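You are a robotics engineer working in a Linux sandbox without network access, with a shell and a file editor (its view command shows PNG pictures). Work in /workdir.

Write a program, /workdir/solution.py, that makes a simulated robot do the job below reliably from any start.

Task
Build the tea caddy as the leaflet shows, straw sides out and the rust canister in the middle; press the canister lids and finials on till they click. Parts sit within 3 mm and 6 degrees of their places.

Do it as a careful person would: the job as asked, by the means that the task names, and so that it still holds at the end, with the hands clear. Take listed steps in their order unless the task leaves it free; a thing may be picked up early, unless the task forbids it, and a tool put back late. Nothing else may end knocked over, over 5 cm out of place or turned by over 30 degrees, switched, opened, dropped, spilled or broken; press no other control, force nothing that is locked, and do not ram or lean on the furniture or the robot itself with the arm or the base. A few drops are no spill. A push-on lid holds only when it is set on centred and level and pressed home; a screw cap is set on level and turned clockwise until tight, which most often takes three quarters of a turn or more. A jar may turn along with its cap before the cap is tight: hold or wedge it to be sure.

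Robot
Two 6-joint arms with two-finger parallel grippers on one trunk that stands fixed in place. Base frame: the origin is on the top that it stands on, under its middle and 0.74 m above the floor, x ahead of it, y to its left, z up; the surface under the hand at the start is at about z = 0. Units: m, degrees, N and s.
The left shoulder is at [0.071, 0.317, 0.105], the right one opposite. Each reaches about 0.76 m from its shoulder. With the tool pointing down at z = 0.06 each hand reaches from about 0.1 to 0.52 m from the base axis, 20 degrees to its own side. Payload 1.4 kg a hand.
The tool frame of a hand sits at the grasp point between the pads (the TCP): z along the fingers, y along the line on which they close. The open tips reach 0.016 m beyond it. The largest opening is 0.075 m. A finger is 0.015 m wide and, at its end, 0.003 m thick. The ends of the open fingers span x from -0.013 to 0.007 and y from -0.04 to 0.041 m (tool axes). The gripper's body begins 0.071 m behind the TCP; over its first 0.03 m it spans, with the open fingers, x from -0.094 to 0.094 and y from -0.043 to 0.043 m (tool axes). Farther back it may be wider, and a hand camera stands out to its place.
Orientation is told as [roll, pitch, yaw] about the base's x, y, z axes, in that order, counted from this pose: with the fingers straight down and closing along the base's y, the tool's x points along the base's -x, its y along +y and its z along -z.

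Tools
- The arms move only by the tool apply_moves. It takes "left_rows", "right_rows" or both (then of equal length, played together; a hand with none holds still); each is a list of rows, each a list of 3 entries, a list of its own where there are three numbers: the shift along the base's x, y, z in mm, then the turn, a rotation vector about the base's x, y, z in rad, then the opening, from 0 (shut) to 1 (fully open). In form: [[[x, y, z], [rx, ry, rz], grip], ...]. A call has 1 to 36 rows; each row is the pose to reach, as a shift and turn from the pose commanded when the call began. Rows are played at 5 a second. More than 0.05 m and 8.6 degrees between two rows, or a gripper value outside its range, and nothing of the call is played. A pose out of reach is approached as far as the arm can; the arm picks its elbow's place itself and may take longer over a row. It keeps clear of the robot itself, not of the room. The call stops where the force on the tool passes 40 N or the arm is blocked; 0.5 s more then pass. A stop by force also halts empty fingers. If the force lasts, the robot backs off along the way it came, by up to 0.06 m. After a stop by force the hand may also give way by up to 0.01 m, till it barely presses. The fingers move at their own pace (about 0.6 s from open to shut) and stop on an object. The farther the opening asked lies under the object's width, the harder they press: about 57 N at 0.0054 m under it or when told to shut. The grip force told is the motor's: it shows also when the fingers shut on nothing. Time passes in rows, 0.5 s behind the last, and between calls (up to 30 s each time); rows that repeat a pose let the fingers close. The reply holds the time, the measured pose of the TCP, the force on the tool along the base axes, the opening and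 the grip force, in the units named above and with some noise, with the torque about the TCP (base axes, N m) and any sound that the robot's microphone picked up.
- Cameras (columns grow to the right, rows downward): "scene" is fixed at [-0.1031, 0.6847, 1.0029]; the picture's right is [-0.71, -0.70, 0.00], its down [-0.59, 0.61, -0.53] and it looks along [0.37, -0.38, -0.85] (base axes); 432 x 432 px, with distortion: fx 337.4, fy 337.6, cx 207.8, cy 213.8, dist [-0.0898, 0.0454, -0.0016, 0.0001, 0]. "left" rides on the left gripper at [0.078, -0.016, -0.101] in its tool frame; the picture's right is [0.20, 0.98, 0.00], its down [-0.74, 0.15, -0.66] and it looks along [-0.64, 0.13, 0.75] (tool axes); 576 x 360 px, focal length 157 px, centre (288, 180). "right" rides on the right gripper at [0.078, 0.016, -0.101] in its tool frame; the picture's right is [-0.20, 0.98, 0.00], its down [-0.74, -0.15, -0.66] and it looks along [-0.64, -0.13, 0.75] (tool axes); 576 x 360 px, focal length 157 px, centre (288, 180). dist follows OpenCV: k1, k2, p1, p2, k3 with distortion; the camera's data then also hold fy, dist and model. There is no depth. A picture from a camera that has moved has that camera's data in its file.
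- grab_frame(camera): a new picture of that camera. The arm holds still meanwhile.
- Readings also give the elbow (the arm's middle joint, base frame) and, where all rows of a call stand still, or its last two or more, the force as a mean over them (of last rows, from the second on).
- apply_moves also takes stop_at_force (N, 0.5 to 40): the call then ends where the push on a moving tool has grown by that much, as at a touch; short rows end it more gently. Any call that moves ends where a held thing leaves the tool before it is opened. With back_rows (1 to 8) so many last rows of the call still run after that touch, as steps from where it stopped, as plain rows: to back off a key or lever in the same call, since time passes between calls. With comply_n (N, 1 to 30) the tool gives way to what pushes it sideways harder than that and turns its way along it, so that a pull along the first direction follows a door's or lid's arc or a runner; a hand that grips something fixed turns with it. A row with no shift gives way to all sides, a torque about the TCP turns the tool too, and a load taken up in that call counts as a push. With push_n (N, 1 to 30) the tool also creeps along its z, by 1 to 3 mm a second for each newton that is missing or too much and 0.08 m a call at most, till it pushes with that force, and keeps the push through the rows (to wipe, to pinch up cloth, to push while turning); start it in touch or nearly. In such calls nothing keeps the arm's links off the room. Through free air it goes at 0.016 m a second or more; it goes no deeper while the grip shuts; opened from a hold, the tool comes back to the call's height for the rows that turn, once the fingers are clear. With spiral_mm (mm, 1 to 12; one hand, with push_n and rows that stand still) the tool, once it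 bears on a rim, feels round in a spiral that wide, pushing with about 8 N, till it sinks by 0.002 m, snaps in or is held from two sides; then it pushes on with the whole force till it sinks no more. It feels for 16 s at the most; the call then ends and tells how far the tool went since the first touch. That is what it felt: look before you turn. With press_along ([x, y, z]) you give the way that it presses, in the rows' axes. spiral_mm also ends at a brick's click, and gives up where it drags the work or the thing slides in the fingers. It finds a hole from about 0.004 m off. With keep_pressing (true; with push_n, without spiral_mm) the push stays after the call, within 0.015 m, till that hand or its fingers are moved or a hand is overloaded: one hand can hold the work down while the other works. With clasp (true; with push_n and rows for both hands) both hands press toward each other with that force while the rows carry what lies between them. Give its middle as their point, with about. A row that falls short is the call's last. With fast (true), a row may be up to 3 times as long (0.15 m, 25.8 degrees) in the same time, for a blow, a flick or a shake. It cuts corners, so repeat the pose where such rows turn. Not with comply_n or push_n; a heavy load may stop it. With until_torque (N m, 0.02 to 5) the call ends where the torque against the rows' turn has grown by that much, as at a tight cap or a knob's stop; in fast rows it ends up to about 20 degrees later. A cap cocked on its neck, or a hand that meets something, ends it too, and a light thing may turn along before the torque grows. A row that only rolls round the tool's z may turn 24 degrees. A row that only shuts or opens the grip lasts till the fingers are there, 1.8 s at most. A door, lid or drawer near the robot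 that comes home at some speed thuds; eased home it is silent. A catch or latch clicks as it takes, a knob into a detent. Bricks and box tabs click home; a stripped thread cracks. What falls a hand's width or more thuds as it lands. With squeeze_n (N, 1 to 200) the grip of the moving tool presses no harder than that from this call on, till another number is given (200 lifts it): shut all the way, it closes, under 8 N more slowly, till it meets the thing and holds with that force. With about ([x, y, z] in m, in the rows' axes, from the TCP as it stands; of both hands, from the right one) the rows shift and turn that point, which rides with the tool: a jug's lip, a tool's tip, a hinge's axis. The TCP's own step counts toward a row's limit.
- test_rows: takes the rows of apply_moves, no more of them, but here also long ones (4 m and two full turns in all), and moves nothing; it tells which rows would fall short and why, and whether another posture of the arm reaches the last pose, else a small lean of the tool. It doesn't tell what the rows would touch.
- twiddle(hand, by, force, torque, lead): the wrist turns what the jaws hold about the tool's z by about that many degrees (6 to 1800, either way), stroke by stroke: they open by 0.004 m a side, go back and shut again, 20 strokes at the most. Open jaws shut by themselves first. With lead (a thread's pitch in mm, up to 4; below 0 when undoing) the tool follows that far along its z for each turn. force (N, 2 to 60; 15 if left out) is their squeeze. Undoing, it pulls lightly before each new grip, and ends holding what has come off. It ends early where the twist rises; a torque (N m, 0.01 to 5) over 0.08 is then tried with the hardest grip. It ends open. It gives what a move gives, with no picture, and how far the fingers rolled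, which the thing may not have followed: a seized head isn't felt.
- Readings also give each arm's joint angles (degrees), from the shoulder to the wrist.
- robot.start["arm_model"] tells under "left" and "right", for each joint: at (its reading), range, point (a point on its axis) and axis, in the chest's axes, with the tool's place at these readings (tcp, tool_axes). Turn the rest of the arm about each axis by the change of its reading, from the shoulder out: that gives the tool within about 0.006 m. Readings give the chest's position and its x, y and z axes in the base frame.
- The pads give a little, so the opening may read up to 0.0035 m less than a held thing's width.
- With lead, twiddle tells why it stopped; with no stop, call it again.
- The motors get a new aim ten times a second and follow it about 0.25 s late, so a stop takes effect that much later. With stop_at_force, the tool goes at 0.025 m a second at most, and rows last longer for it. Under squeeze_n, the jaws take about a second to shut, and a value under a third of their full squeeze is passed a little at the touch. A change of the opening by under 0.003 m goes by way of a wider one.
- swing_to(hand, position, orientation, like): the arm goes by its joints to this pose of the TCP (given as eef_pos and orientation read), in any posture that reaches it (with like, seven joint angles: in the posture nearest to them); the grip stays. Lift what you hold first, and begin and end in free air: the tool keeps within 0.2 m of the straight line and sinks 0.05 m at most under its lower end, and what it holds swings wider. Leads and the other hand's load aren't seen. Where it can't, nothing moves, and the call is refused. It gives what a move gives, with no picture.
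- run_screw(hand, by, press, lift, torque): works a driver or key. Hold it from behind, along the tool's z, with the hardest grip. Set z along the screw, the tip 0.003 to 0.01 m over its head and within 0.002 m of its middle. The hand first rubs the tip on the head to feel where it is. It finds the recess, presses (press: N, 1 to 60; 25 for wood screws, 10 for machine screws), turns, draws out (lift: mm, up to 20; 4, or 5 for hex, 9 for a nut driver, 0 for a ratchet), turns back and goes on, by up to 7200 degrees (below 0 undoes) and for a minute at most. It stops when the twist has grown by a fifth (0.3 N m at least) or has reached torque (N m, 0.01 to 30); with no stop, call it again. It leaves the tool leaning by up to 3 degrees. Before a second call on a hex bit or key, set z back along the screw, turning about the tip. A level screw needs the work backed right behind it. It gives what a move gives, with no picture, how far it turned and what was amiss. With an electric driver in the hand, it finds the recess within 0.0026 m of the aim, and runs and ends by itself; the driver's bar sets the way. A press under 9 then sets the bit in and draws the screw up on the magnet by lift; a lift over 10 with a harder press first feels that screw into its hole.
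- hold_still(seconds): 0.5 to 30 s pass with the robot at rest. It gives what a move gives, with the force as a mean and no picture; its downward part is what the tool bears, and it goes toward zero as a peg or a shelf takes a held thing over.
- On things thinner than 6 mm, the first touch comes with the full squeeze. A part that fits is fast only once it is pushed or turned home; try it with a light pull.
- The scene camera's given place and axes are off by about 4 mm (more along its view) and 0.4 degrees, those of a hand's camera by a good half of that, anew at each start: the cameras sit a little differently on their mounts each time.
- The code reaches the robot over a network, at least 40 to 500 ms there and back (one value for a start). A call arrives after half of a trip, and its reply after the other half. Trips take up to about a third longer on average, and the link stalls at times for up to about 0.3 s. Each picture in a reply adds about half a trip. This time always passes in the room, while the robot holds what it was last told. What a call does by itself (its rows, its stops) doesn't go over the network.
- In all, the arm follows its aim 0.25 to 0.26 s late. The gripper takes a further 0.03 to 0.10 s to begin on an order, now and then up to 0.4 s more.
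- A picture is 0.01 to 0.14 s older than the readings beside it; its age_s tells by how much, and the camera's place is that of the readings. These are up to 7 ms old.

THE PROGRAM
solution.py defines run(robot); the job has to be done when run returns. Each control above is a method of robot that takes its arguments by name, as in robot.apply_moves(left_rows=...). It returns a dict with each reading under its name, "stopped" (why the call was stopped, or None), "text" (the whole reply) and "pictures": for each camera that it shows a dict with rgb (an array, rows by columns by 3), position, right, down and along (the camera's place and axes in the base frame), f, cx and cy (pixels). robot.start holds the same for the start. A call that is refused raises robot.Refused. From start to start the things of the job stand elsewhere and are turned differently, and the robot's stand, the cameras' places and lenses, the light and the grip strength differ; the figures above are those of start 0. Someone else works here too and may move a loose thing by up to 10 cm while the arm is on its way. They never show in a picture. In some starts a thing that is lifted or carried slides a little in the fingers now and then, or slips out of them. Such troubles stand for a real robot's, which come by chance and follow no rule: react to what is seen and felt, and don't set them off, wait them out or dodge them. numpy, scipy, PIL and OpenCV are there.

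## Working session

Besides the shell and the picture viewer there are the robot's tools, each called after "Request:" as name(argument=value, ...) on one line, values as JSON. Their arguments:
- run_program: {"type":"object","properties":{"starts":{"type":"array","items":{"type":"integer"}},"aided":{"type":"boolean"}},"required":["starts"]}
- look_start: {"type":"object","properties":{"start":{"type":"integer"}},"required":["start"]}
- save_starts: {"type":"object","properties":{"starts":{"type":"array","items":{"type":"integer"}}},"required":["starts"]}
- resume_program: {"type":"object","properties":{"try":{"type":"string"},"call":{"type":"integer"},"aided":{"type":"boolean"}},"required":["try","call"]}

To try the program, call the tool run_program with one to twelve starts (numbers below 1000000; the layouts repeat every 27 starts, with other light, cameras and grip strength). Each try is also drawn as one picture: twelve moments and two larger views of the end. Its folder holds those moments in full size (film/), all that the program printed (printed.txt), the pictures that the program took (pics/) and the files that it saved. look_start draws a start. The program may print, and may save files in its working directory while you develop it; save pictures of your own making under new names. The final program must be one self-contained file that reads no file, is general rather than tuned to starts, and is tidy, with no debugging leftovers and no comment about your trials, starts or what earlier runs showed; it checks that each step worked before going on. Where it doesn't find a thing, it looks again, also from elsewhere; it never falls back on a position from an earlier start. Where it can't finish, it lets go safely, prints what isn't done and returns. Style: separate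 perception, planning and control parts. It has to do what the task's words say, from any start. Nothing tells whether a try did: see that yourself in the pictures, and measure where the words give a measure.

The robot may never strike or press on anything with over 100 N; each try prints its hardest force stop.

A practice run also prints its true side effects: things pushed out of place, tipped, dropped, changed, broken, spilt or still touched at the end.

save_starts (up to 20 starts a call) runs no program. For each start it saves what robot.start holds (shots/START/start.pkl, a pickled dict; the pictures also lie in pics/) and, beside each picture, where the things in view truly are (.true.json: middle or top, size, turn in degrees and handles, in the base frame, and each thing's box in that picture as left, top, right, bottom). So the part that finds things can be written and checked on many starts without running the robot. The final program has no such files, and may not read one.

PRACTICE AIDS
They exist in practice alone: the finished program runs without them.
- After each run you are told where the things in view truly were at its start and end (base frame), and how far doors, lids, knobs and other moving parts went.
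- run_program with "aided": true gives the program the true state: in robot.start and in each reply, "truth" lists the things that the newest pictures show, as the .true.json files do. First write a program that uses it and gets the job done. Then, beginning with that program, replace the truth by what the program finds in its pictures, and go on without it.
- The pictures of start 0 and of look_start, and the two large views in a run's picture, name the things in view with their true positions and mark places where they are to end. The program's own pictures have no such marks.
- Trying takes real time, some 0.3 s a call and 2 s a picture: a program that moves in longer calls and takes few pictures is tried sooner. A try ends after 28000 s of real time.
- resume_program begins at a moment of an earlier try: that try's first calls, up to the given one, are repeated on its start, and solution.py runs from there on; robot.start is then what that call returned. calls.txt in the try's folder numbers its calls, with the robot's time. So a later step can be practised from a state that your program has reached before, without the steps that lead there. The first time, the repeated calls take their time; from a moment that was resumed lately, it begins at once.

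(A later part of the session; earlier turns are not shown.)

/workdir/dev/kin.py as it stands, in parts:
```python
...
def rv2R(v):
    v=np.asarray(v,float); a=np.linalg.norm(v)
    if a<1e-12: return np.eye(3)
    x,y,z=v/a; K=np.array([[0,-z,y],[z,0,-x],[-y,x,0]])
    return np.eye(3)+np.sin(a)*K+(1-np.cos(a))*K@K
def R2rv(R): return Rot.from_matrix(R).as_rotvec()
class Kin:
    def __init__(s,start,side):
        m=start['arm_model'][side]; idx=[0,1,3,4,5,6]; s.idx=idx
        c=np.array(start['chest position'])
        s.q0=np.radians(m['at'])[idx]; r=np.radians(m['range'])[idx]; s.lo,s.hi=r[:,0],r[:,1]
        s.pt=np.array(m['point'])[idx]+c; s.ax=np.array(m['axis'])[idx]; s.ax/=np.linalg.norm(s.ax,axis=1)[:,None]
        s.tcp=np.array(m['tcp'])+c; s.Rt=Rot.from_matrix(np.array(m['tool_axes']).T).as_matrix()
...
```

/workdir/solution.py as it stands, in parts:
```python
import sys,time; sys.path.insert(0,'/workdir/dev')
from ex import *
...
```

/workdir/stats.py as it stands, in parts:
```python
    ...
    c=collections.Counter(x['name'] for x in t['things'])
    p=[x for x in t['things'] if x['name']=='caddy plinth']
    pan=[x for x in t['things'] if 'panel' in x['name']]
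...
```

View /workdir/v/a.png

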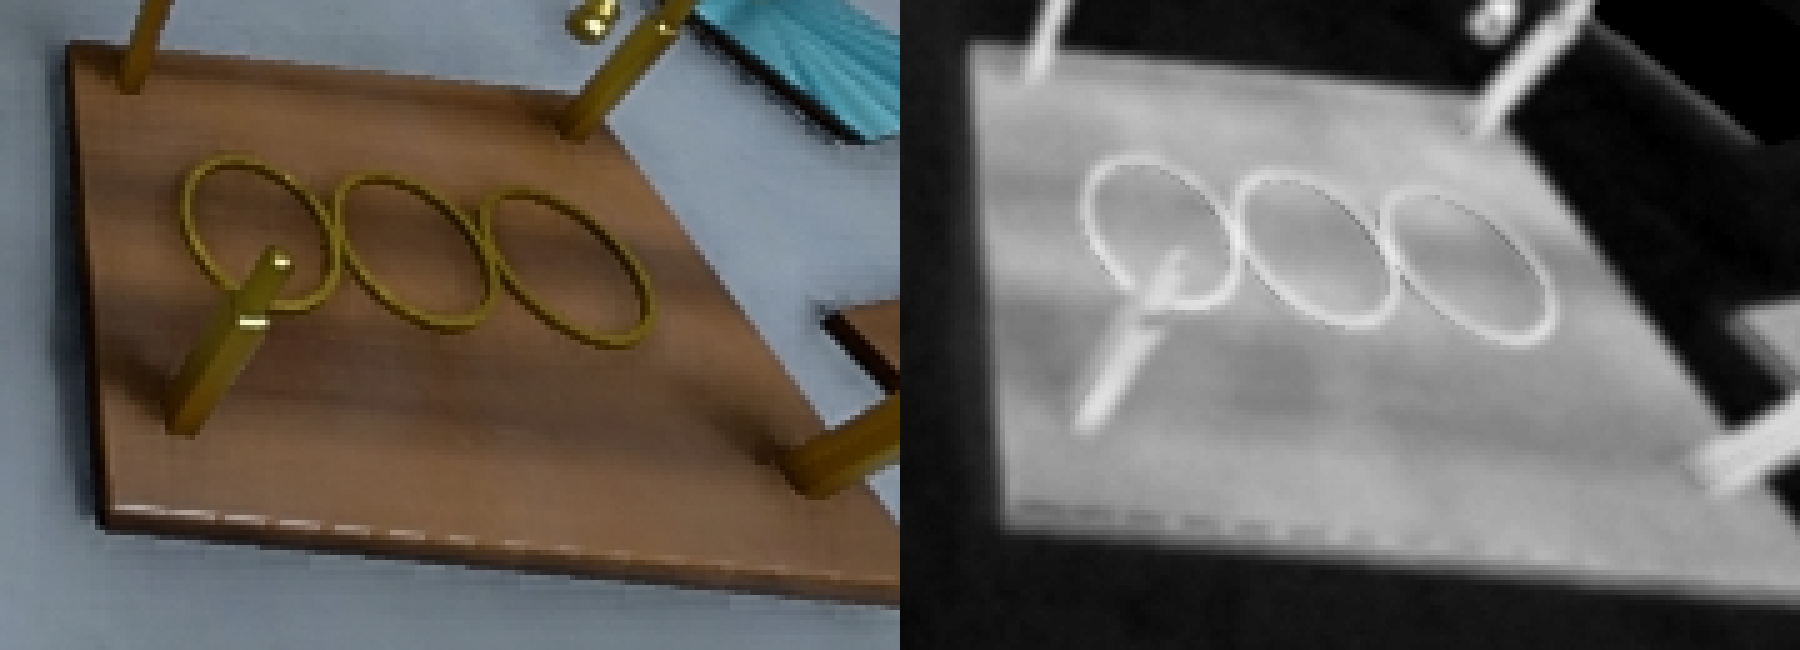

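```bash
cd /workdir; cat > dev/geo.py <<'E'
import numpy as np, cv2
from kin import rv2R,R2rv
def T(R=None,p=None):
    M=np.eye(4)
    if R is not None: M[:3,:3]=R
    if p is not None: M[:3,3]=p
    return M
def inv(M): return T(M[:3,:3].T,-M[:3,:3].T@M[:3,3])
def xf(M,P): return P@M[:3,:3].T+M[:3,3]
def Rz(a): return rv2R([0,0,a])
def planar(x,y,a,z=0): return T(Rz(a),[x,y,z])
def twist(v): return T(rv2R(v[3:]),v[:3])
def untwist(M): return np.r_[M[:3,3],R2rv(M[:3,:3])]
TABLE,WOOD,BRASS,TEAL,RUST,GOLD,PALE,DARK,RACK=range(9)
CHROMA=np.array([[0,0],[.27,-.02],[.43,.15],[-.28,.22],[.5,-.12],[.45,.17],[.14,0],[0,0],[.33,.07]])
class Box:
    def __init__(s,lo,hi,mat,edges=True):
        s.lo,s.hi=np.array(lo,float),np.array(hi,float); s.mat=mat; s.use=edges
        s.N=np.vstack([np.eye(3),-np.eye(3)]); s.d=np.r_[s.hi,-s.lo]
        s.c=(s.lo+s.hi)/2; s.r=np.linalg.norm(s.hi-s.lo)/2
    def samples(s,eye,step):
        P=[];D=[]
        for a in range(3):
            b,c=(a+1)%3,(a+2)%3; L=s.hi[a]-s.lo[a]; n=max(1,int(round(L/step)))
            t=s.lo[a]+(np.arange(n)+.5)/n*L
            for vb,fb in((s.lo[b],eye[b]<s.lo[b]),(s.hi[b],eye[b]>s.hi[b])):
                for vc,fc in((s.lo[c],eye[c]<s.lo[c]),(s.hi[c],eye[c]>s.hi[c])):
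                    if fb or fc:
                        p=np.zeros((n,3));p[:,a]=t;p[:,b]=vb;p[:,c]=vc;P.append(p);D.append(np.tile(np.eye(3)[a],(n,1)))
        return (np.vstack(P),np.vstack(D)) if P else (np.zeros((0,3)),)*2
class Cone:
    "frustum about a vertical axis"
    def __init__(s,z0,r0,z1,r1,mat,xy=(0,0),edges=True):
        s.z0,s.r0,s.z1,s.r1,s.mat,s.use=z0,r0,z1,r1,mat,edges; s.o=np.r_[xy,0.]
        a=np.arange(24)*np.pi/12; k=(r0-r1)/(z1-z0); s.k=k
        N=np.c_[np.cos(a),np.sin(a),np.full(24,k)]; d=np.full(24,r0+k*z0)+N@s.o; n=np.hypot(1,k)
        s.N=np.vstack([N/n,[0,0,1],[0,0,-1]]); s.d=np.r_[d/n,z1,-z0]
        s.c=s.o+[0,0,(z0+z1)/2]; s.r=np.hypot(max(r0,r1),(z1-z0)/2)*1.02
    def samples(s,eye,step):
        P=[];D=[];e=eye-s.o
        for z,r in((s.z0,s.r0),(s.z1,s.r1)):
            n=max(6,int(2*np.pi*r/step)); a=(np.arange(n)+.5)*2*np.pi/n
            P.append(np.c_[r*np.cos(a),r*np.sin(a),np.full(n,z)]); D.append(np.c_[-np.sin(a),np.cos(a),np.zeros(n)])
        c=(s.r0-s.k*(e[2]-s.z0))/max(np.hypot(e[0],e[1]),1e-9)
        if abs(c)<1:
            for sg in(-1,1):
                a=np.arctan2(e[1],e[0])+sg*np.arccos(c); u=np.array([np.cos(a),np.sin(a),0])
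                A=u*s.r0+[0,0,s.z0];B=u*s.r1+[0,0,s.z1];L=np.linalg.norm(B-A);n=max(1,int(round(L/step)))
                P.append(A+np.outer((np.arange(n)+.5)/n,B-A));D.append(np.tile((B-A)/L,(n,1)))
        return np.vstack(P)+s.o,np.vstack(D)
def cast(eye,dirs,bodies):
    "bodies: list of (pose, solids). returns depth, material, normal, body index"
    n=len(dirs); depth=np.full(n,9.);mat=np.zeros(n,int);nor=np.zeros((n,3));own=np.full(n,-1)
    for k,(M,solids) in enumerate(bodies):
        e=xf(inv(M),eye); D=dirs@M[:3,:3]
        for s in solids:
            v=s.c-e; i=np.nonzero(v@v-(D@v)**2<s.r**2)[0]
            if not len(i): continue
            den=D[i]@s.N.T; t=(s.d-s.N@e)/np.where(abs(den)<1e-9,1e-9,den)
            tin=np.where(den<-1e-9,t,-9); j=tin.argmax(1); t0=tin.max(1); t1=np.where(den>=-1e-9,t,9).min(1)
            h=(t0<t1)&(t0>0)&(t0<depth[i]); i=i[h]
            depth[i]=t0[h];mat[i]=s.mat;nor[i]=s.N[j[h]]@M[:3,:3].T;own[i]=k
    return depth,mat,nor,own
class Pic:
    def __init__(s,p):
        s.rgb=p['rgb']; s.f,s.cx,s.cy=p['f'],p['cx'],p['cy']
        from scipy.spatial.transform import Rotation as Rot
        s.M=T(Rot.from_matrix(np.array([p['right'],p['down'],p['along']]).T).as_matrix(),p['position'])
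        f=s.rgb.astype(np.float32); px=f[::4,::4].reshape(-1,3); px=px[(px.sum(1)>150)&(px.max(1)<235)]
        ch=px/px.sum(1,keepdims=True); m=np.full(3,1/3)
        for w in(.09,.05,.025,.015): m=np.median(ch[np.linalg.norm(ch-m,axis=1)<w],axis=0)
        s.img=f/(3*m).astype(np.float32)
    def proj(s,X): return X[...,:2]/np.maximum(X[...,2:],1e-3)*s.f+[s.cx-OFF,s.cy-OFF]
    def rays(s,uv):
        d=np.concatenate([(uv-[s.cx-OFF,s.cy-OFF])/s.f,np.ones(uv.shape[:-1]+(1,))],-1); return d/np.linalg.norm(d,axis=-1,keepdims=True)
OFF=0.5
def chroma(c):
    t=c.sum(-1)+12; return np.stack([(c[...,0]-c[...,2])/t,(2*c[...,1]-c[...,0]-c[...,2])/t],-1)
def sample(img,uv):
    sh=uv.shape[:-1]; m=uv.reshape(sh[0],-1,2).astype(np.float32)
    return cv2.remap(img,m[...,0],m[...,1],cv2.INTER_LINEAR,borderMode=cv2.BORDER_REPLICATE).reshape(sh+img.shape[2:])
def outline(pic,C,bodies,k,step_px=3):
    "visible edge samples of body k from camera pose C"
    M,solids=bodies[k]; eye=C[:3,3]; e=xf(inv(M),eye); P=[];D=[];S=[]
    for i,s in enumerate(solids):
        if not s.use: continue
        p,d=s.samples(e,step_px*np.linalg.norm(s.c-e)/pic.f); P.append(p);D.append(d);S.append(np.full(len(p),i))
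    P,D,S=np.vstack(P),np.vstack(D),np.concatenate(S); A=inv(C)@M; X=xf(A,P); uv=pic.proj(X)
    t=pic.proj(xf(A,P+D*1e-4))-uv; L=np.linalg.norm(t,axis=1); h,w=pic.rgb.shape[:2]
    ok=(X[:,2]>0.02)&(uv[:,0]>3)&(uv[:,0]<w-4)&(uv[:,1]>3)&(uv[:,1]<h-4)&(L*X[:,2]/pic.f>2.5e-5)
    P,S,X,uv,t=P[ok],S[ok],X[ok],uv[ok],t[ok]/L[ok,None]; n=np.c_[-t[:,1],t[:,0]]
    r=pic.rays(np.concatenate([uv,uv-0.8*n,uv+0.8*n]))@C[:3,:3].T
    d,m,nr,own=(a.reshape((3,len(P))+a.shape[1:]) for a in cast(eye,r,bodies))
    dist=np.linalg.norm(X,axis=1)
    ok=(d[0]>dist-0.0012)&((own[1]==k)|(own[2]==k))&((m[1]!=m[2])|((nr[1]*nr[2]).sum(1)<0.7)|(abs(d[1]-d[2])>0.006))
    ok&=~(((own[1]!=k)&(d[1]<dist-.002))|((own[2]!=k)&(d[2]<dist-.002)))
    return dict(P=P[ok],S=S[ok],uv=uv[ok],n=n[ok],ma=m[1][ok],mb=m[2][ok],na=nr[1][ok],nb=nr[2][ok])
def match(pic,o,reach):
    s=np.arange(-reach-2,reach+2.01,0.5); n=o['n']; t=np.c_[n[:,1],-n[:,0]]
    g=o['uv'][:,None]+s[None,:,None]*n[:,None]
    c=sum(sample(pic.img,g+k*t[:,None]) for k in(-1,0,1))/3
    d=c[:,2:]-c[:,:-2]; lum=d.mean(-1); mag=np.sqrt(lum**2+3*((d-lum[...,None])**2).mean(-1))
    ch=chroma(c); step=ch[:,8:]-ch[:,:-8]; m=mag[:,3:-3]; lo,hi=mag[:,2:-4],mag[:,4:-2]; s=s[4:-4]
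    e=CHROMA[o['mb']]-CHROMA[o['ma']]; en=np.linalg.norm(e,axis=1)
    gate=np.clip((step*e[:,None]).sum(-1)/(en**2+1e-6)[:,None]*2,0,1)
    same=np.clip(1.3-np.linalg.norm(step,axis=-1)*5,0,1)*0.7
    gate=np.where(en[:,None]>0.08,gate,same)
    sc=np.where((m>=lo)&(m>hi),m/(m+8),0)*gate*np.exp(-0.5*(s/reach)**2)
    j=sc.argmax(1); i=np.arange(len(j)); a,b,cc=lo[i,j],m[i,j],hi[i,j]
    off=s[j]+0.25*(a-cc)/np.minimum(a-2*b+cc,-1e-6)
    w=sc[i,j]; w[w<0.12]=0
    return np.where(w>0,off,0),w
def edge_jac(pic,A,o):
    "d(normal offset)/d(twist in camera frame of the body)"
    X=xf(A,o['P']); n=o['n']; g=np.c_[n,-(n*X[:,:2]).sum(1)/X[:,2]]*(pic.f/X[:,2:])
    return np.c_[g,np.cross(X,g)]
def draw(pic,outs,scale=3,crop=None,up=True):
    im=cv2.resize(pic.rgb[...,::-1],None,fx=scale,fy=scale,interpolation=cv2.INTER_CUBIC)
    im=np.clip((im/255.)**0.75*255,0,255).astype(np.uint8)
    for o in outs:
        for i,uv in enumerate(o['uv']):
            p=((uv+.5)*scale-.5).round().astype(int); w=o.get('w',np.ones(len(o['uv'])))[i]
            cv2.rectangle(im,tuple(p),tuple(p+(1 if scale>3 else 0)),(0,255,0) if w>0.15 else (0,0,255),-1)
    if crop is not None: im=im[max(0,crop[1])*scale:crop[3]*scale,max(0,crop[0])*scale:crop[2]*scale]
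    return np.ascontiguousarray(im[::-1,::-1]) if up else im
def tile(ims,cols,path):
    H=max(i.shape[0] for i in ims); W=max(i.shape[1] for i in ims); o=np.zeros((H*((len(ims)+cols-1)//cols),W*cols,3),np.uint8)
    for k,i in enumerate(ims): o[(k//cols)*H:(k//cols)*H+i.shape[0],(k%cols)*W:(k%cols)*W+i.shape[1]]=i
    cv2.imwrite(path,o)
E
cat > dev/t1.py <<'E'
import sys; sys.path.insert(0,'/workdir/dev')
from geo import *; from kin import *; import pickle,itertools
G0=dict(th=.012,rx=.08,ry=.05,rw=.004,rh=.078,pr=.0028,top=.096,sp=.046,ro=.0235,rgh=.002)
def plinth(g):
    S=[Box([-.1,-.07,0],[.1,.07,g['th']],WOOD)]
    for i in(-1,1):
        for j in(-1,1):
            x,y=i*g['rx'],j*g['ry'];w=g['rw']
            S+=[Box([x-w,y-w,g['th']],[x+w,y+w,g['rh']],BRASS),Cone(g['rh'],g['pr'],g['top'],g['pr'],BRASS,(x,y))]
    return S
GRIP=[Box([-.03,-.09,-.15],[.04,.09,-.06],DARK),Box([-.015,.035,-.07],[.015,.07,.016],DARK),Box([-.015,-.07,-.07],[.015,-.035,.016],DARK)]
def coarse(pic,C,bodies):
    o=outline(pic,C,bodies,0,6); e=CHROMA[o['mb']]-CHROMA[o['ma']]; k=np.linalg.norm(e,axis=1)>0.2
    X=xf(inv(C)@bodies[0][0],o['P'][k]); n=o['n'][k]; e=e[k]; ch=cv2.GaussianBlur(chroma(pic.img),(0,0),1.5)
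    g=np.radians(np.arange(-9,9.1,1.)); rv=np.array(list(itertools.product(g,g,g[::2])))
    from scipy.spatial.transform import Rotation as Rot
    uv=pic.proj(np.einsum('kij,nj->kni',Rot.from_rotvec(rv).as_matrix(),X))
    sc=np.clip(((sample(ch,uv+3*n)-sample(ch,uv-3*n))*e).sum(-1)/(e*e).sum(1),-.5,.8).mean(1)
    return C@inv(T(rv2R(rv[sc.argmax()]))),sc.max()
def fit(pic,C,bodies,reaches=(8,6,4,3,2,2)):
    for r in reaches:
        o=outline(pic,C,bodies,0); off,w=match(pic,o,r); J=edge_jac(pic,inv(C)@bodies[0][0],o); x=np.zeros(6)
        for it in range(5):
            res=off-J@x; ww=w/(1+(res/(0.25*r if it else r))**2)
            x=np.linalg.solve(J.T@(J*ww[:,None])+np.diag([3e3]*3+[1e2]*3),J.T@(ww*off))
        C=C@inv(twist(x))
    o=outline(pic,C,bodies,0); o['off'],o['w']=match(pic,o,2)
    return C,o
if __name__=='__main__':
  out={}
  for st in (1,3,13):
    log=pickle.load(open(f'runs/005_start{st}/log.pkl','rb'))['L']; ims=[]; res=[]
    for e in log:
        t=[x for x in e['truth'] if x['name']=='caddy plinth']
        if not t: continue
        t=t[0]; M=planar(*t['centre'][:2],np.radians(t['yaw'])); pic=Pic(e['pic'])
        tool=T(e['R'],e['p']); bodies=[(M,plinth(G0))]
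        C,sc=coarse(pic,pic.M,bodies); C,o=fit(pic,C,bodies)
        d=untwist(inv(tool)@C@inv(pic.M)@tool); good=(o['w']>0.15)&(abs(o['off'])<1)
        res.append(dict(e=e,C=C,M=M,good=good.mean()))
        if len(res)<7: print(st,round(sc,2),len(o['w']),good.mean().round(2),(d[:3]*1000).round(1),np.degrees(d[3:]).round(1),np.degrees(e['q']).round(), t['centre'])
        lo=o['uv'].min(0).astype(int)-8; ims.append(draw(pic,[o],4,(*lo,*(lo+[220,170]))))
    out[st]=res
  tile(ims[6:10],2,'v/a.png'); pickle.dump(out,open('dev/pnp.pkl','wb'))
E
time python3 dev/t1.py
```

```text
1 0.52 364 0.63 [ 0.8 -2.7 -1.6] [-1.8  4.5 -1.4] [  11.   16.   80.   78.   66. -111.] [0.249, 0.217, 0.048]
1 0.54 416 0.76 [-0.3 -2.5 -3.6] [-3.8  2.1 -2.2] [ 17. -16. 106.  69.  86. -70.] [0.249, 0.217, 0.048]
1 0.6 352 0.79 [ 0.4 -4.4  8. ] [-2.9 -2.6 -1.9] [ 46. -15. 101.  82.  68.   8.] [0.249, 0.217, 0.048]
1 0.57 328 0.62 [-0.5 -2.1 -1.4] [-2.4  4.  -1.8] [  10.   25.   67.   82.   73. -102.] [0.249, 0.217, 0.048]
1 0.5 393 0.75 [-4.1  1.1 -6.3] [-3.1  4.1 -3.1] [  35.   21.   76.   78.   97. -102.] [0.249, 0.217, 0.048]
1 0.55 324 0.76 [-2.4 -3.  -3.2] [-3.5  2.8 -2.2] [ 20.  -7.  98.  69.  85. -85.] [0.249, 0.217, 0.048]Traceback (most recent call last):
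  File "/workdir/dev/t1.py", line 38, in <module>
    C,sc=coarse(pic,pic.M,bodies); C,o=fit(pic,C,bodies)
         ~~~~~~^^^^^^^^^^^^^^^^^^
  File "/workdir/dev/t1.py", line 18, in coarse
    sc=np.clip(((sample(ch,uv+3*n)-sample(ch,uv-3*n))*e).sum(-1)/(e*e).sum(1),-.5,.8).mean(1)
                 ~~~~~~^^^^^^^^^^^
  File "/workdir/dev/geo.py", line 81, in sample
    return cv2.remap(img,m[...,0],m[...,1],cv2.INTER_LINEAR,borderMode=cv2.BORDER_REPLICATE).reshape(sh+img.shape[2:])
           ~~~~~~~~~^^^^^^^^^^^^^^^^^^^^^^^^^^^^^^^^^^^^^^^^^^^^^^^^^^^^^^^^^^^^^^^^^^^^^^^^
cv2.error: OpenCV(4.12.0) /io/opencv/modules/imgproc/src/imgwarp.cpp:1703: error: (-215:Assertion failed) !_map1.empty() in function 'remap'


real	0m19.521s
user	0m8.470s
sys	0m11.235s
```

View /workdir/v/a.png

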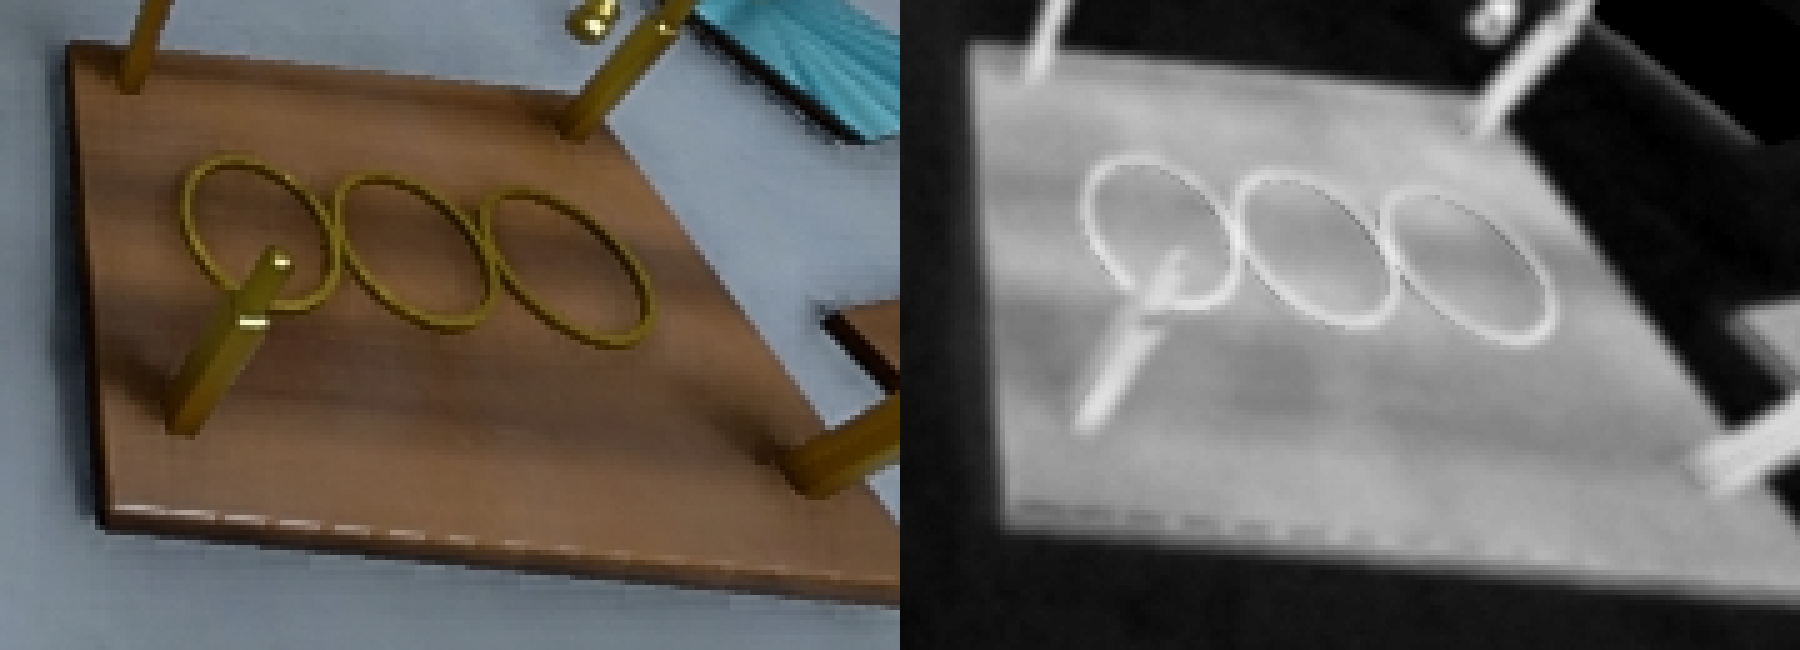

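```bash
cd /workdir; cat >> dev/geo.py <<'E'
class Ring:
    "flat annulus, solid only for labels"
    def __init__(s,z0,z1,ri,ro,mat,xy=(0,0)):
        s.z0,s.z1,s.ri,s.ro,s.mat,s.o,s.use=z0,z1,ri,ro,mat,np.r_[xy,0.],True
def remap_pts(a,b,P):
    if isinstance(a,Box): return b.lo+(P-a.lo)/(a.hi-a.lo)*(b.hi-b.lo)
    t=(P[:,2]-a.z0)/(a.z1-a.z0); u=(P-a.o)[:,:2]; u=u/np.linalg.norm(u,axis=1,keepdims=True)
    return b.o+np.c_[u*(b.r0+t*(b.r1-b.r0))[:,None],b.z0+t*(b.z1-b.z0)]
def shape_jac(pic,A,o,make,G,keys):
    S0=make(G); J=np.zeros((len(o['P']),len(keys))); uv=pic.proj(xf(A,o['P']))
    for k,key in enumerate(keys):
        G2=dict(G);G2[key]+=1e-5;S1=make(G2);P=o['P'].copy()
        for i in np.unique(o['S']): m=o['S']==i; P[m]=remap_pts(S0[i],S1[i],P[m])
        J[:,k]=((pic.proj(xf(A,P))-uv)*o['n']).sum(1)/1e-5
    return J
E
python3 - <<'E'
import re
s=open('/workdir/dev/geo.py').read()
# hollow support: a Cone with bore
s=s.replace("def __init__(s,z0,r0,z1,r1,mat,xy=(0,0),edges=True):\n","def __init__(s,z0,r0,z1,r1,mat,xy=(0,0),edges=True,bore=0):\n        s.bore=bore\n")
s=s.replace("            h=(t0<t1)&(t0>0)&(t0<depth[i]); i=i[h]\n            depth[i]=t0[h];mat[i]=s.mat;nor[i]=s.N[j[h]]@M[:3,:3].T;own[i]=k",
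"""            h=(t0<t1)&(t0>0); N=s.N[j]
            if getattr(s,'bore',0):
                o=(e-s.o)[:2]; dd=D[i,:2]; A=(dd*dd).sum(1)+1e-12; B=dd@o; disc=np.sqrt(np.maximum(B*B-A*(o@o-s.bore**2),0))
                ta,tb=(-B-disc)/A,(-B+disc)/A; ins=(ta<t0)&(t0<tb); h&=~ins|(tb<t1); t0=np.where(ins,tb,t0)
                N=np.where(ins[:,None],np.c_[-(o+dd*tb[:,None])/s.bore,0*tb],N)
            h&=t0<depth[i]; i=i[h]
            depth[i]=t0[h];mat[i]=s.mat;nor[i]=N[h]@M[:3,:3].T;own[i]=k""")
s=s.replace("for z,r in((s.z0,s.r0),(s.z1,s.r1)):","for z,r in((s.z0,s.r0),(s.z1,s.r1))+(((s.z0,s.bore),(s.z1,s.bore)) if s.bore else ()):")
s=s.replace("u=u/np.linalg.norm(u,axis=1,keepdims=True)\n    return b.o+np.c_[u*(b.r0+t*(b.r1-b.r0))[:,None]","r=np.linalg.norm(u,axis=1); u=u/r[:,None]\n    return b.o+np.c_[u*np.where(abs(r-a.bore)<1e-7,b.bore,b.r0+t*(b.r1-b.r0))[:,None]")
s=re.sub(r'class Ring:.*?True\n','',s,flags=re.S)
open('/workdir/dev/geo.py','w').write(s)
s=open('/workdir/dev/t1.py').read()
s=s.replace("    return S\n","    S+=[Cone(g['th'],g['ro'],g['th']+g['rgh'],g['ro'],BRASS,(i*g['sp'],0),bore=g['ri']) for i in(-1,0,1)]\n    return S\n").replace("rgh=.002","rgh=.002,ri=.0212")
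s=s.replace("        C,sc=coarse","        if len(outline(pic,pic.M,bodies,0)['uv'])<200: continue\n        C,sc=coarse")
s=s.replace("if len(res)<7: print","if len(res)<0: print")
open('/workdir/dev/t1.py','w').write(s)
E
cat > dev/t2.py <<'E'
from t1 import *
import geo
out=pickle.load(open('dev/pnp.pkl','rb')); G=dict(G0); keys=[k for k in G]
R=[r for st in out for r in out[st]]
for r in R: r['pic']=Pic(r['e']['pic'])
for it in range(7):
    H=np.zeros((len(keys)+2,)*2); b=np.zeros(len(keys)+2); gs=[]
    for r in R:
        bodies=[(r['M'],plinth(G))]; pic=r['pic']
        r['C'],o=fit(pic,r['C'],bodies,(3,2) if it<3 else (2,)); r['o']=o; r['good']=((o['w']>.15)&(abs(o['off'])<.7)).mean(); gs.append(r['good'])
        if r['good']<np.percentile(gs,20): continue
        A=inv(r['C'])@r['M']; J=edge_jac(pic,A,o); S=np.c_[shape_jac(pic,A,o,plinth,G,keys),o['n']*1000]; w=o['w']/(1+(o['off']/(.7 if it<3 else .4))**2)
        r['H']=J.T@(J*w[:,None])
        S=S-J@np.linalg.solve(r['H'],J.T@(S*w[:,None])); H+=S.T@(S*w[:,None]); b+=S.T@(w*o['off'])
    H[-2:,-2:]+=np.eye(2)*1e15
    x=np.linalg.solve(H+np.eye(len(b))*1e4,b)
    for k,v in zip(keys,x): G[k]+=1.3*v
    print({k:round(float(v)*1000,2) for k,v in G.items()},np.median(gs).round(3))
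ims=[]
for r in R[40:100:15]:
    lo=r['o']['uv'].min(0).astype(int)-8; ims.append(draw(r['pic'],[r['o']],4,(*lo,*(lo+[220,170]))))
tile(ims,2,'v/a.png')
for r in R: del r['pic']
pickle.dump(out,open('dev/pnp2.pkl','wb'))
E
export MALLOC_MMAP_THRESHOLD_=1000000000 MALLOC_TRIM_THRESHOLD_=2000000000 OMP_NUM_THREADS=1 OPENBLAS_NUM_THREADS=1; time python3 dev/t1.py; time python3 dev/t2.py
```

```text
{'th': 14.83, 'rx': 80.43, 'ry': 50.25, 'rw': 3.65, 'rh': 80.14, 'pr': 2.82, 'top': 98.45, 'sp': 46.7, 'ro': 23.58, 'rgh': 3.09, 'ri': 21.06} 0.592
{'th': 15.41, 'rx': 80.54, 'ry': 50.31, 'rw': 3.62, 'rh': 80.49, 'pr': 2.84, 'top': 99.18, 'sp': 47.24, 'ro': 23.51, 'rgh': 4.41, 'ri': 21.14} 0.721
{'th': 15.33, 'rx': 80.53, 'ry': 50.31, 'rw': 3.61, 'rh': 79.61, 'pr': 2.86, 'top': 98.71, 'sp': 47.3, 'ro': 23.54, 'rgh': 4.52, 'ri': 21.14} 0.75
{'th': 15.28, 'rx': 80.51, 'ry': 50.3, 'rw': 3.61, 'rh': 78.84, 'pr': 2.87, 'top': 98.38, 'sp': 47.3, 'ro': 23.55, 'rgh': 4.55, 'ri': 21.12} 0.757
{'th': 15.26, 'rx': 80.51, 'ry': 50.3, 'rw': 3.62, 'rh': 78.08, 'pr': 2.88, 'top': 98.05, 'sp': 47.31, 'ro': 23.55, 'rgh': 4.56, 'ri': 21.12} 0.762
{'th': 15.25, 'rx': 80.51, 'ry': 50.3, 'rw': 3.62, 'rh': 77.27, 'pr': 2.88, 'top': 97.73, 'sp': 47.31, 'ro': 23.55, 'rgh': 4.56, 'ri': 21.12} 0.764
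{'th': 15.25, 'rx': 80.51, 'ry': 50.3, 'rw': 3.62, 'rh': 76.43, 'pr': 2.88, 'top': 97.41, 'sp': 47.31, 'ro': 23.55, 'rgh': 4.56, 'ri': 21.11} 0.769
real	0m39.739s
user	0m36.839s
sys	0m4.351s

real	0m43.092s
user	0m37.133s
sys	0m5.997s
```

```bash
cd /workdir; echo 'export MALLOC_MMAP_THRESHOLD_=1000000000 MALLOC_TRIM_THRESHOLD_=2000000000 OMP_NUM_THREADS=1 OPENBLAS_NUM_THREADS=1; cd /workdir' > env.sh; . ./env.sh
sed -i "s/^G0=.*/G0=dict(th=.015,rx=.08,ry=.05,rw=.0036,rh=.072,pr=.0028,top=.096,sp=.047,ro=.0234,rgh=.0045,ri=.021,lx=.0995,ly=.0695,z0=0.)/; s/Box(\[-.1,-.07,0\],\[.1,.07,g\['th'\]\]/Box([-g['lx'],-g['ly'],g['z0']],[g['lx'],g['ly'],g['th']]/" dev/t1.py
sed -i "s/keys=\[k for k in G\]/keys=[k for k in G if k not in('rx','z0')]/; s/G\[k\]+=1.3\*v/G[k]+=v*(2.5 if k in('rh','top') else 1.2)/" dev/t2.py; python3 dev/t2.py | tail -3
```

```text
{'th': 15.13, 'rx': 80.0, 'ry': 49.98, 'rw': 3.61, 'rh': 73.28, 'pr': 2.89, 'top': 90.83, 'sp': 47.0, 'ro': 23.39, 'rgh': 4.54, 'ri': 20.98, 'lx': 99.37, 'ly': 69.54, 'z0': 0.0} 0.807
{'th': 15.13, 'rx': 80.0, 'ry': 49.98, 'rw': 3.61, 'rh': 73.28, 'pr': 2.91, 'top': 90.52, 'sp': 47.0, 'ro': 23.4, 'rgh': 4.54, 'ri': 20.98, 'lx': 99.37, 'ly': 69.54, 'z0': 0.0} 0.808
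{'th': 15.13, 'rx': 80.0, 'ry': 49.98, 'rw': 3.61, 'rh': 73.31, 'pr': 2.91, 'top': 90.4, 'sp': 47.0, 'ro': 23.4, 'rgh': 4.54, 'ri': 20.98, 'lx': 99.38, 'ly': 69.54, 'z0': 0.0} 0.809
```

View /workdir/v/a.png

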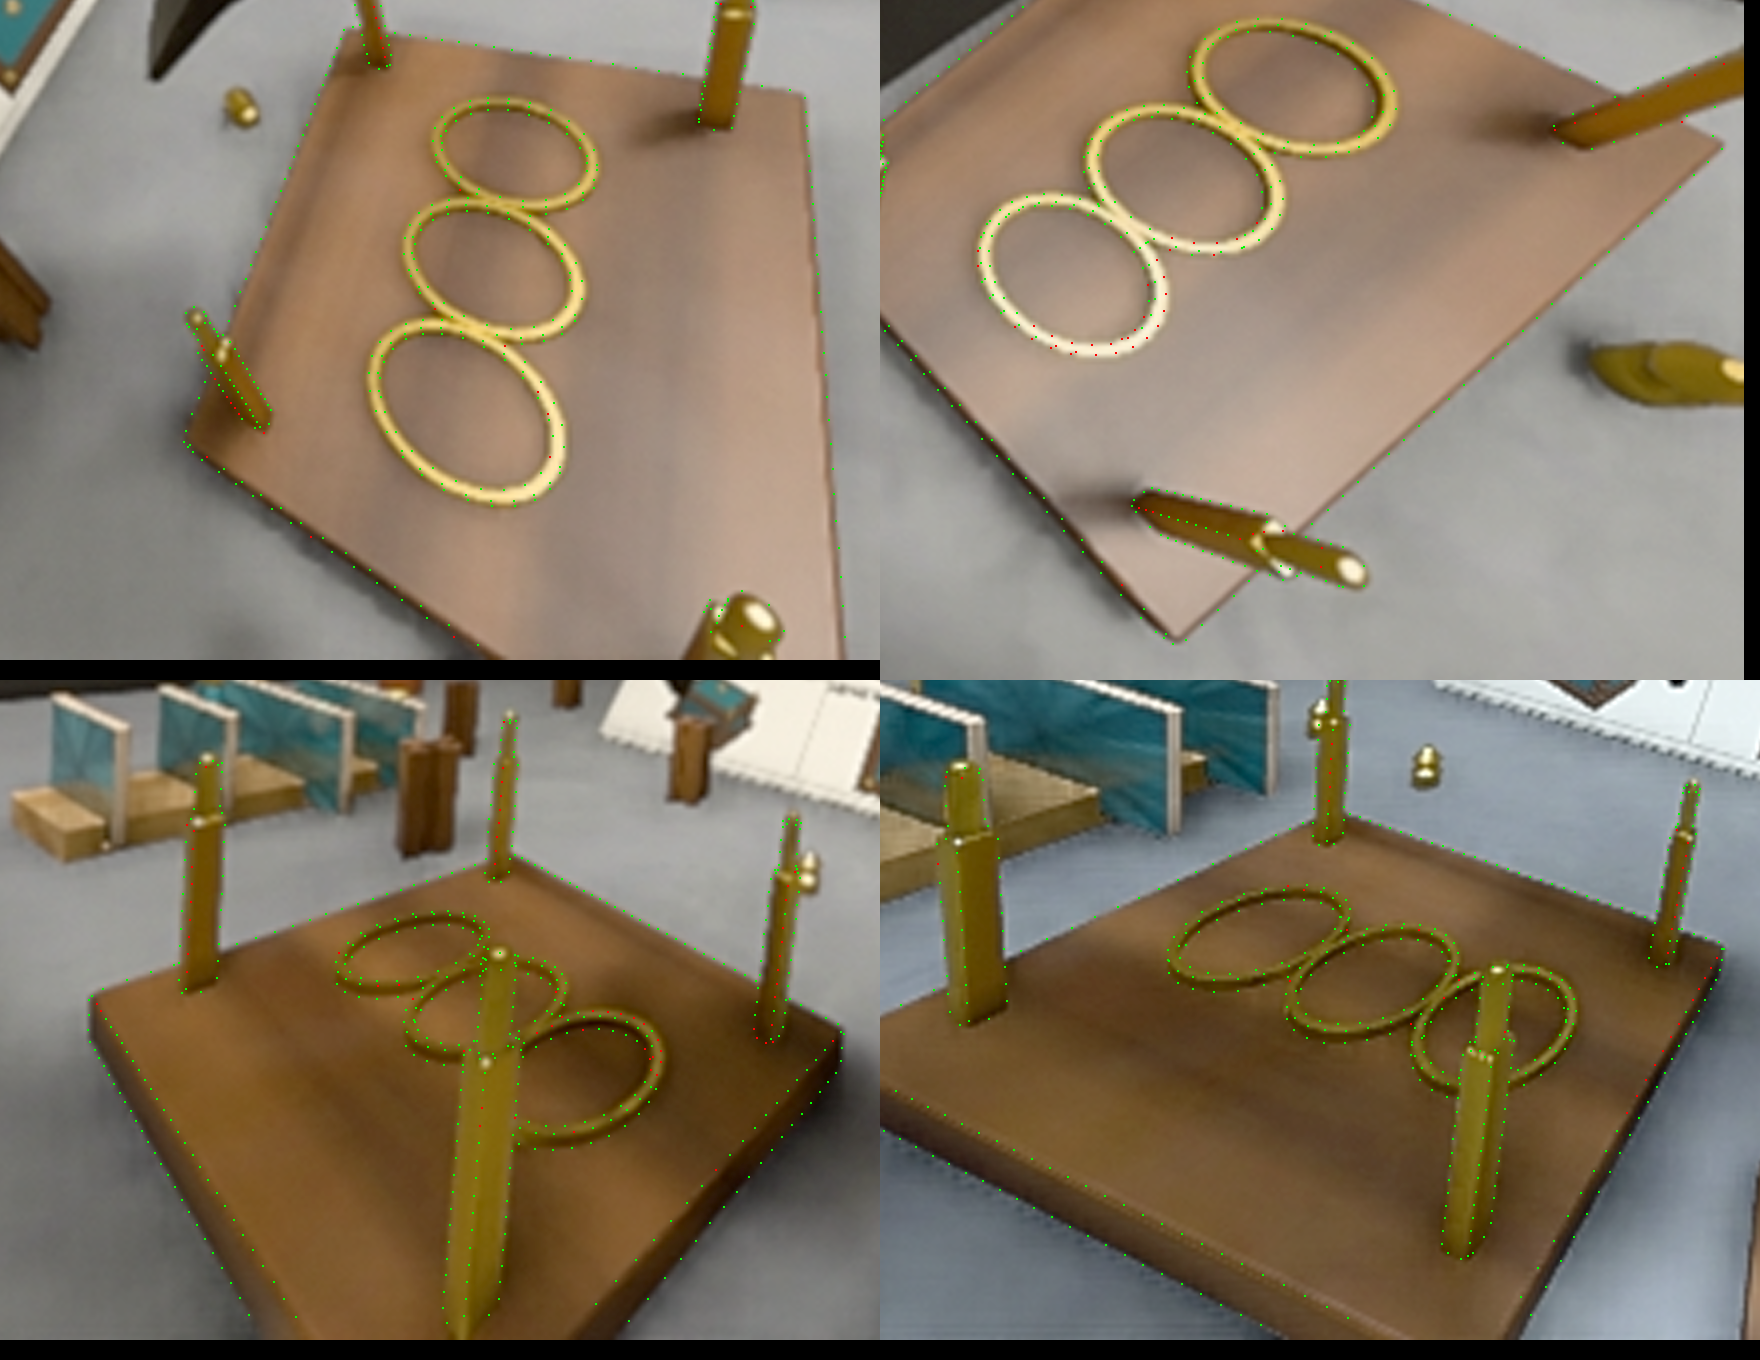

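```bash
. /workdir/env.sh; cat > dev/t3.py <<'E'
import sys; sys.path.insert(0,'/workdir/dev')
from geo import *; from kin import *; import pickle
from scipy.optimize import least_squares
np.set_printoptions(linewidth=200,suppress=True,precision=2)
out=pickle.load(open('dev/pnp2.pkl','rb'))
for st in out:
    R=[r for r in out[st] if r['good']>0.72]
    K=Kin(pickle.load(open(f'shots/{st}/start.pkl','rb')),'left')
    for r in R:
        e=r['e']; r['tool']=T(e['R'],e['p']); r['Cn']=Pic(e['pic']).M; r['mount']=inv(r['tool'])@r['Cn']
        p,Rr,P,A=K.fk(e['q'],True); r['J']=K.jac(e['q']); r['P']=P; r['A']=A; r['fk']=untwist(inv(T(Rr,p))@r['tool'])
    ms=np.array([untwist(inv(R[0]['mount'])@r['mount']) for r in R]); print('start',st,len(R),'mount sd',ms.std(0)[:3]*1000,np.degrees(ms.std(0)[3:]),'fk',np.array([r['fk'] for r in R]).std(0)*1000)
    Ms=[]
    for r in R:
        if not Ms or np.abs(Ms[-1]-r['M']).max()>0.003: Ms.append(r['M'])
        r['k']=len(Ms)-1
    def grav(r):
        P,A=r['P'],r['A']; t=r['tool']; g=np.array([0,0,-9.8])
        com=[((P[1]+P[2])/2,1.3,1),((P[2]+P[3])/2,1.0,2),((P[3]+P[4])/2,.45,3),((P[4]+P[5])/2,.4,4),(xf(t,np.array([0.008,0,-.09])),.7,5)]
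        return np.array([sum(A[j]@np.cross(c-P[j],m*g) for c,m,l in com if l>=j) for j in range(6)])
    for r in R: r['tau']=grav(r)
    def res(x,mode,raw=False):
        o=[]
        for r in R:
            dq=x[:6].copy()
            if mode>=1: dq+=x[12:18]*r['tau']
            if mode>=2: dq+=x[18:24]*np.tanh(r['tau']/0.05)
            p0,R0_=K.fk(r['e']['q']); p1,R1=K.fk(r['e']['q']+dq)
            C=T(R1,p1)@inv(T(R0_,p0))@r['tool']@twist(x[6:12])@r['mount']
            y=x[25+3*r['k']:28+3*r['k']]; M=r['M']@planar(*y,x[24])
            if raw:
                d=untwist(inv(M@inv(r['M'])@r['C']@inv(r['mount']))@C@inv(r['mount'])); o.append(np.r_[d[:3]*1000,np.degrees(d[3:])]); continue
            d=untwist(inv(C)@M@inv(inv(r['C'])@r['M'])); o.append(d/np.array([.001]*3+[.004]*3))
        if raw: return np.array(o)
        return np.r_[np.concatenate(o),x[:6]/.05,x[6:9]/.002,x[9:12]/.005,x[12:18]/.05,x[18:24]/.03,x[24]/.001,x[25:]/np.tile([.0005,.0005,.005],len(Ms))]
    for mode in range(3):
        s=least_squares(res,np.zeros(25+3*len(Ms)),args=(mode,),loss='soft_l1'); x=s.x; rr=res(x,mode,True)
        print(' mode',mode,'rms',np.sqrt((rr**2).mean(0)),'dq',np.degrees(x[:6]),'mount',x[6:9]*1000,np.degrees(x[9:12]),'c',np.degrees(x[12:18]),'b',np.degrees(x[18:24]),'z',round(x[24]*1000,2))
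E
python3 dev/t3.py
```

```text
start 1 28 mount sd [0.29 0.32 0.28] [0.03 0.05 0.04] fk [0.21 0.17 0.23 0.69 0.65 0.73]
 mode 0 rms [1.08 1.   1.05 0.22 0.43 0.19] dq [ 1.02 -0.11  0.59 -3.24  3.37  3.5 ] mount [ 2.32  0.08 -2.9 ] [-0.29  0.06 -0.02] c [ 0. -0. -0.  0. -0.  0.] b [ 0.  0. -0. -0.  0.  0.] z 2.53
 mode 1 rms [1.05 1.04 1.09 0.25 0.31 0.18] dq [ 0.99 -0.51  3.3  -3.74  3.2   3.52] mount [ 1.98  0.12 -3.23] [-0.33  0.04 -0.02] c [-0.    0.05 -0.41  0.46 -0.53 -0.49] b [ 0.  0.  0. -0. -0.  0.] z 1.36
 mode 2 rms [1.07 1.02 1.1  0.25 0.3  0.19] dq [ 0.99 -0.39  2.65 -3.84  3.2   3.52] mount [ 1.92  0.1  -3.17] [-0.32  0.05 -0.02] c [-0.    0.05 -0.43  0.46 -0.66  0.37] b [ 0.   -0.14  0.77  0.08  0.06 -0.14] z 1.27
start 3 34 mount sd [0.29 0.25 0.2 ] [0.05 0.04 0.03] fk [0.17 0.21 0.21 0.72 0.83 0.78]
 mode 0 rms [0.67 0.6  0.83 0.13 0.15 0.21] dq [ 0.35 -0.16 -0.43 -0.1   0.76  0.97] mount [-2.38  1.24 -3.03] [-0.12 -0.7  -0.03] c [-0. -0. -0.  0.  0.  0.] b [-0.  0. -0.  0. -0.  0.] z 7.13
 mode 1 rms [0.62 0.69 0.71 0.13 0.14 0.11] dq [ 0.39 -0.68  1.83 -0.81  0.82  1.01] mount [-1.54  1.17 -2.5 ] [-0.1  -0.6  -0.02] c [-0.    0.06 -0.29  0.4   0.58  1.64] b [ 0. -0.  0.  0.  0.  0.] z 3.92
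 mode 2 rms [0.62 0.69 0.71 0.13 0.14 0.1 ] dq [ 0.39 -0.52  1.44 -0.92  0.82  1.02] mount [-1.55  1.16 -2.52] [-0.1  -0.61 -0.02] c [ 0.    0.06 -0.29  0.33  0.6   2.09] b [-0.   -0.18  0.48  0.1  -0.01 -0.06] z 3.74
start 13 36 mount sd [0.32 0.27 0.26] [0.05 0.04 0.04] fk [0.22 0.21 0.24 1.   0.72 0.88]
 mode 0 rms [1.   0.64 0.82 0.23 0.26 0.28] dq [0.34 0.26 0.33 0.52 0.47 0.3 ] mount [ 0.65  2.18 -3.41] [-0.07 -0.58 -0.02] c [-0. -0.  0. -0. -0.  0.] b [-0.  0.  0.  0. -0.  0.] z 2.25
 mode 1 rms [0.95 0.58 0.82 0.24 0.25 0.15] dq [ 0.33  0.09 -0.37  0.45  0.48  0.34] mount [ 0.92  2.15 -2.71] [-0.07 -0.59 -0.02] c [-0.    0.04  0.13  0.03 -0.15  1.66] b [-0.  0. -0. -0.  0.  0.] z 1.07
 mode 2 rms [0.98 0.6  0.83 0.22 0.22 0.15] dq [ 0.34  0.05 -0.36  0.37  0.47  0.33] mount [ 1.02  2.15 -2.68] [-0.05 -0.55 -0.02] c [ 0.    0.04  0.15 -0.06 -0.84  1.09] b [ 0.    0.02 -0.13  0.11  0.22  0.09] z 1.04
```

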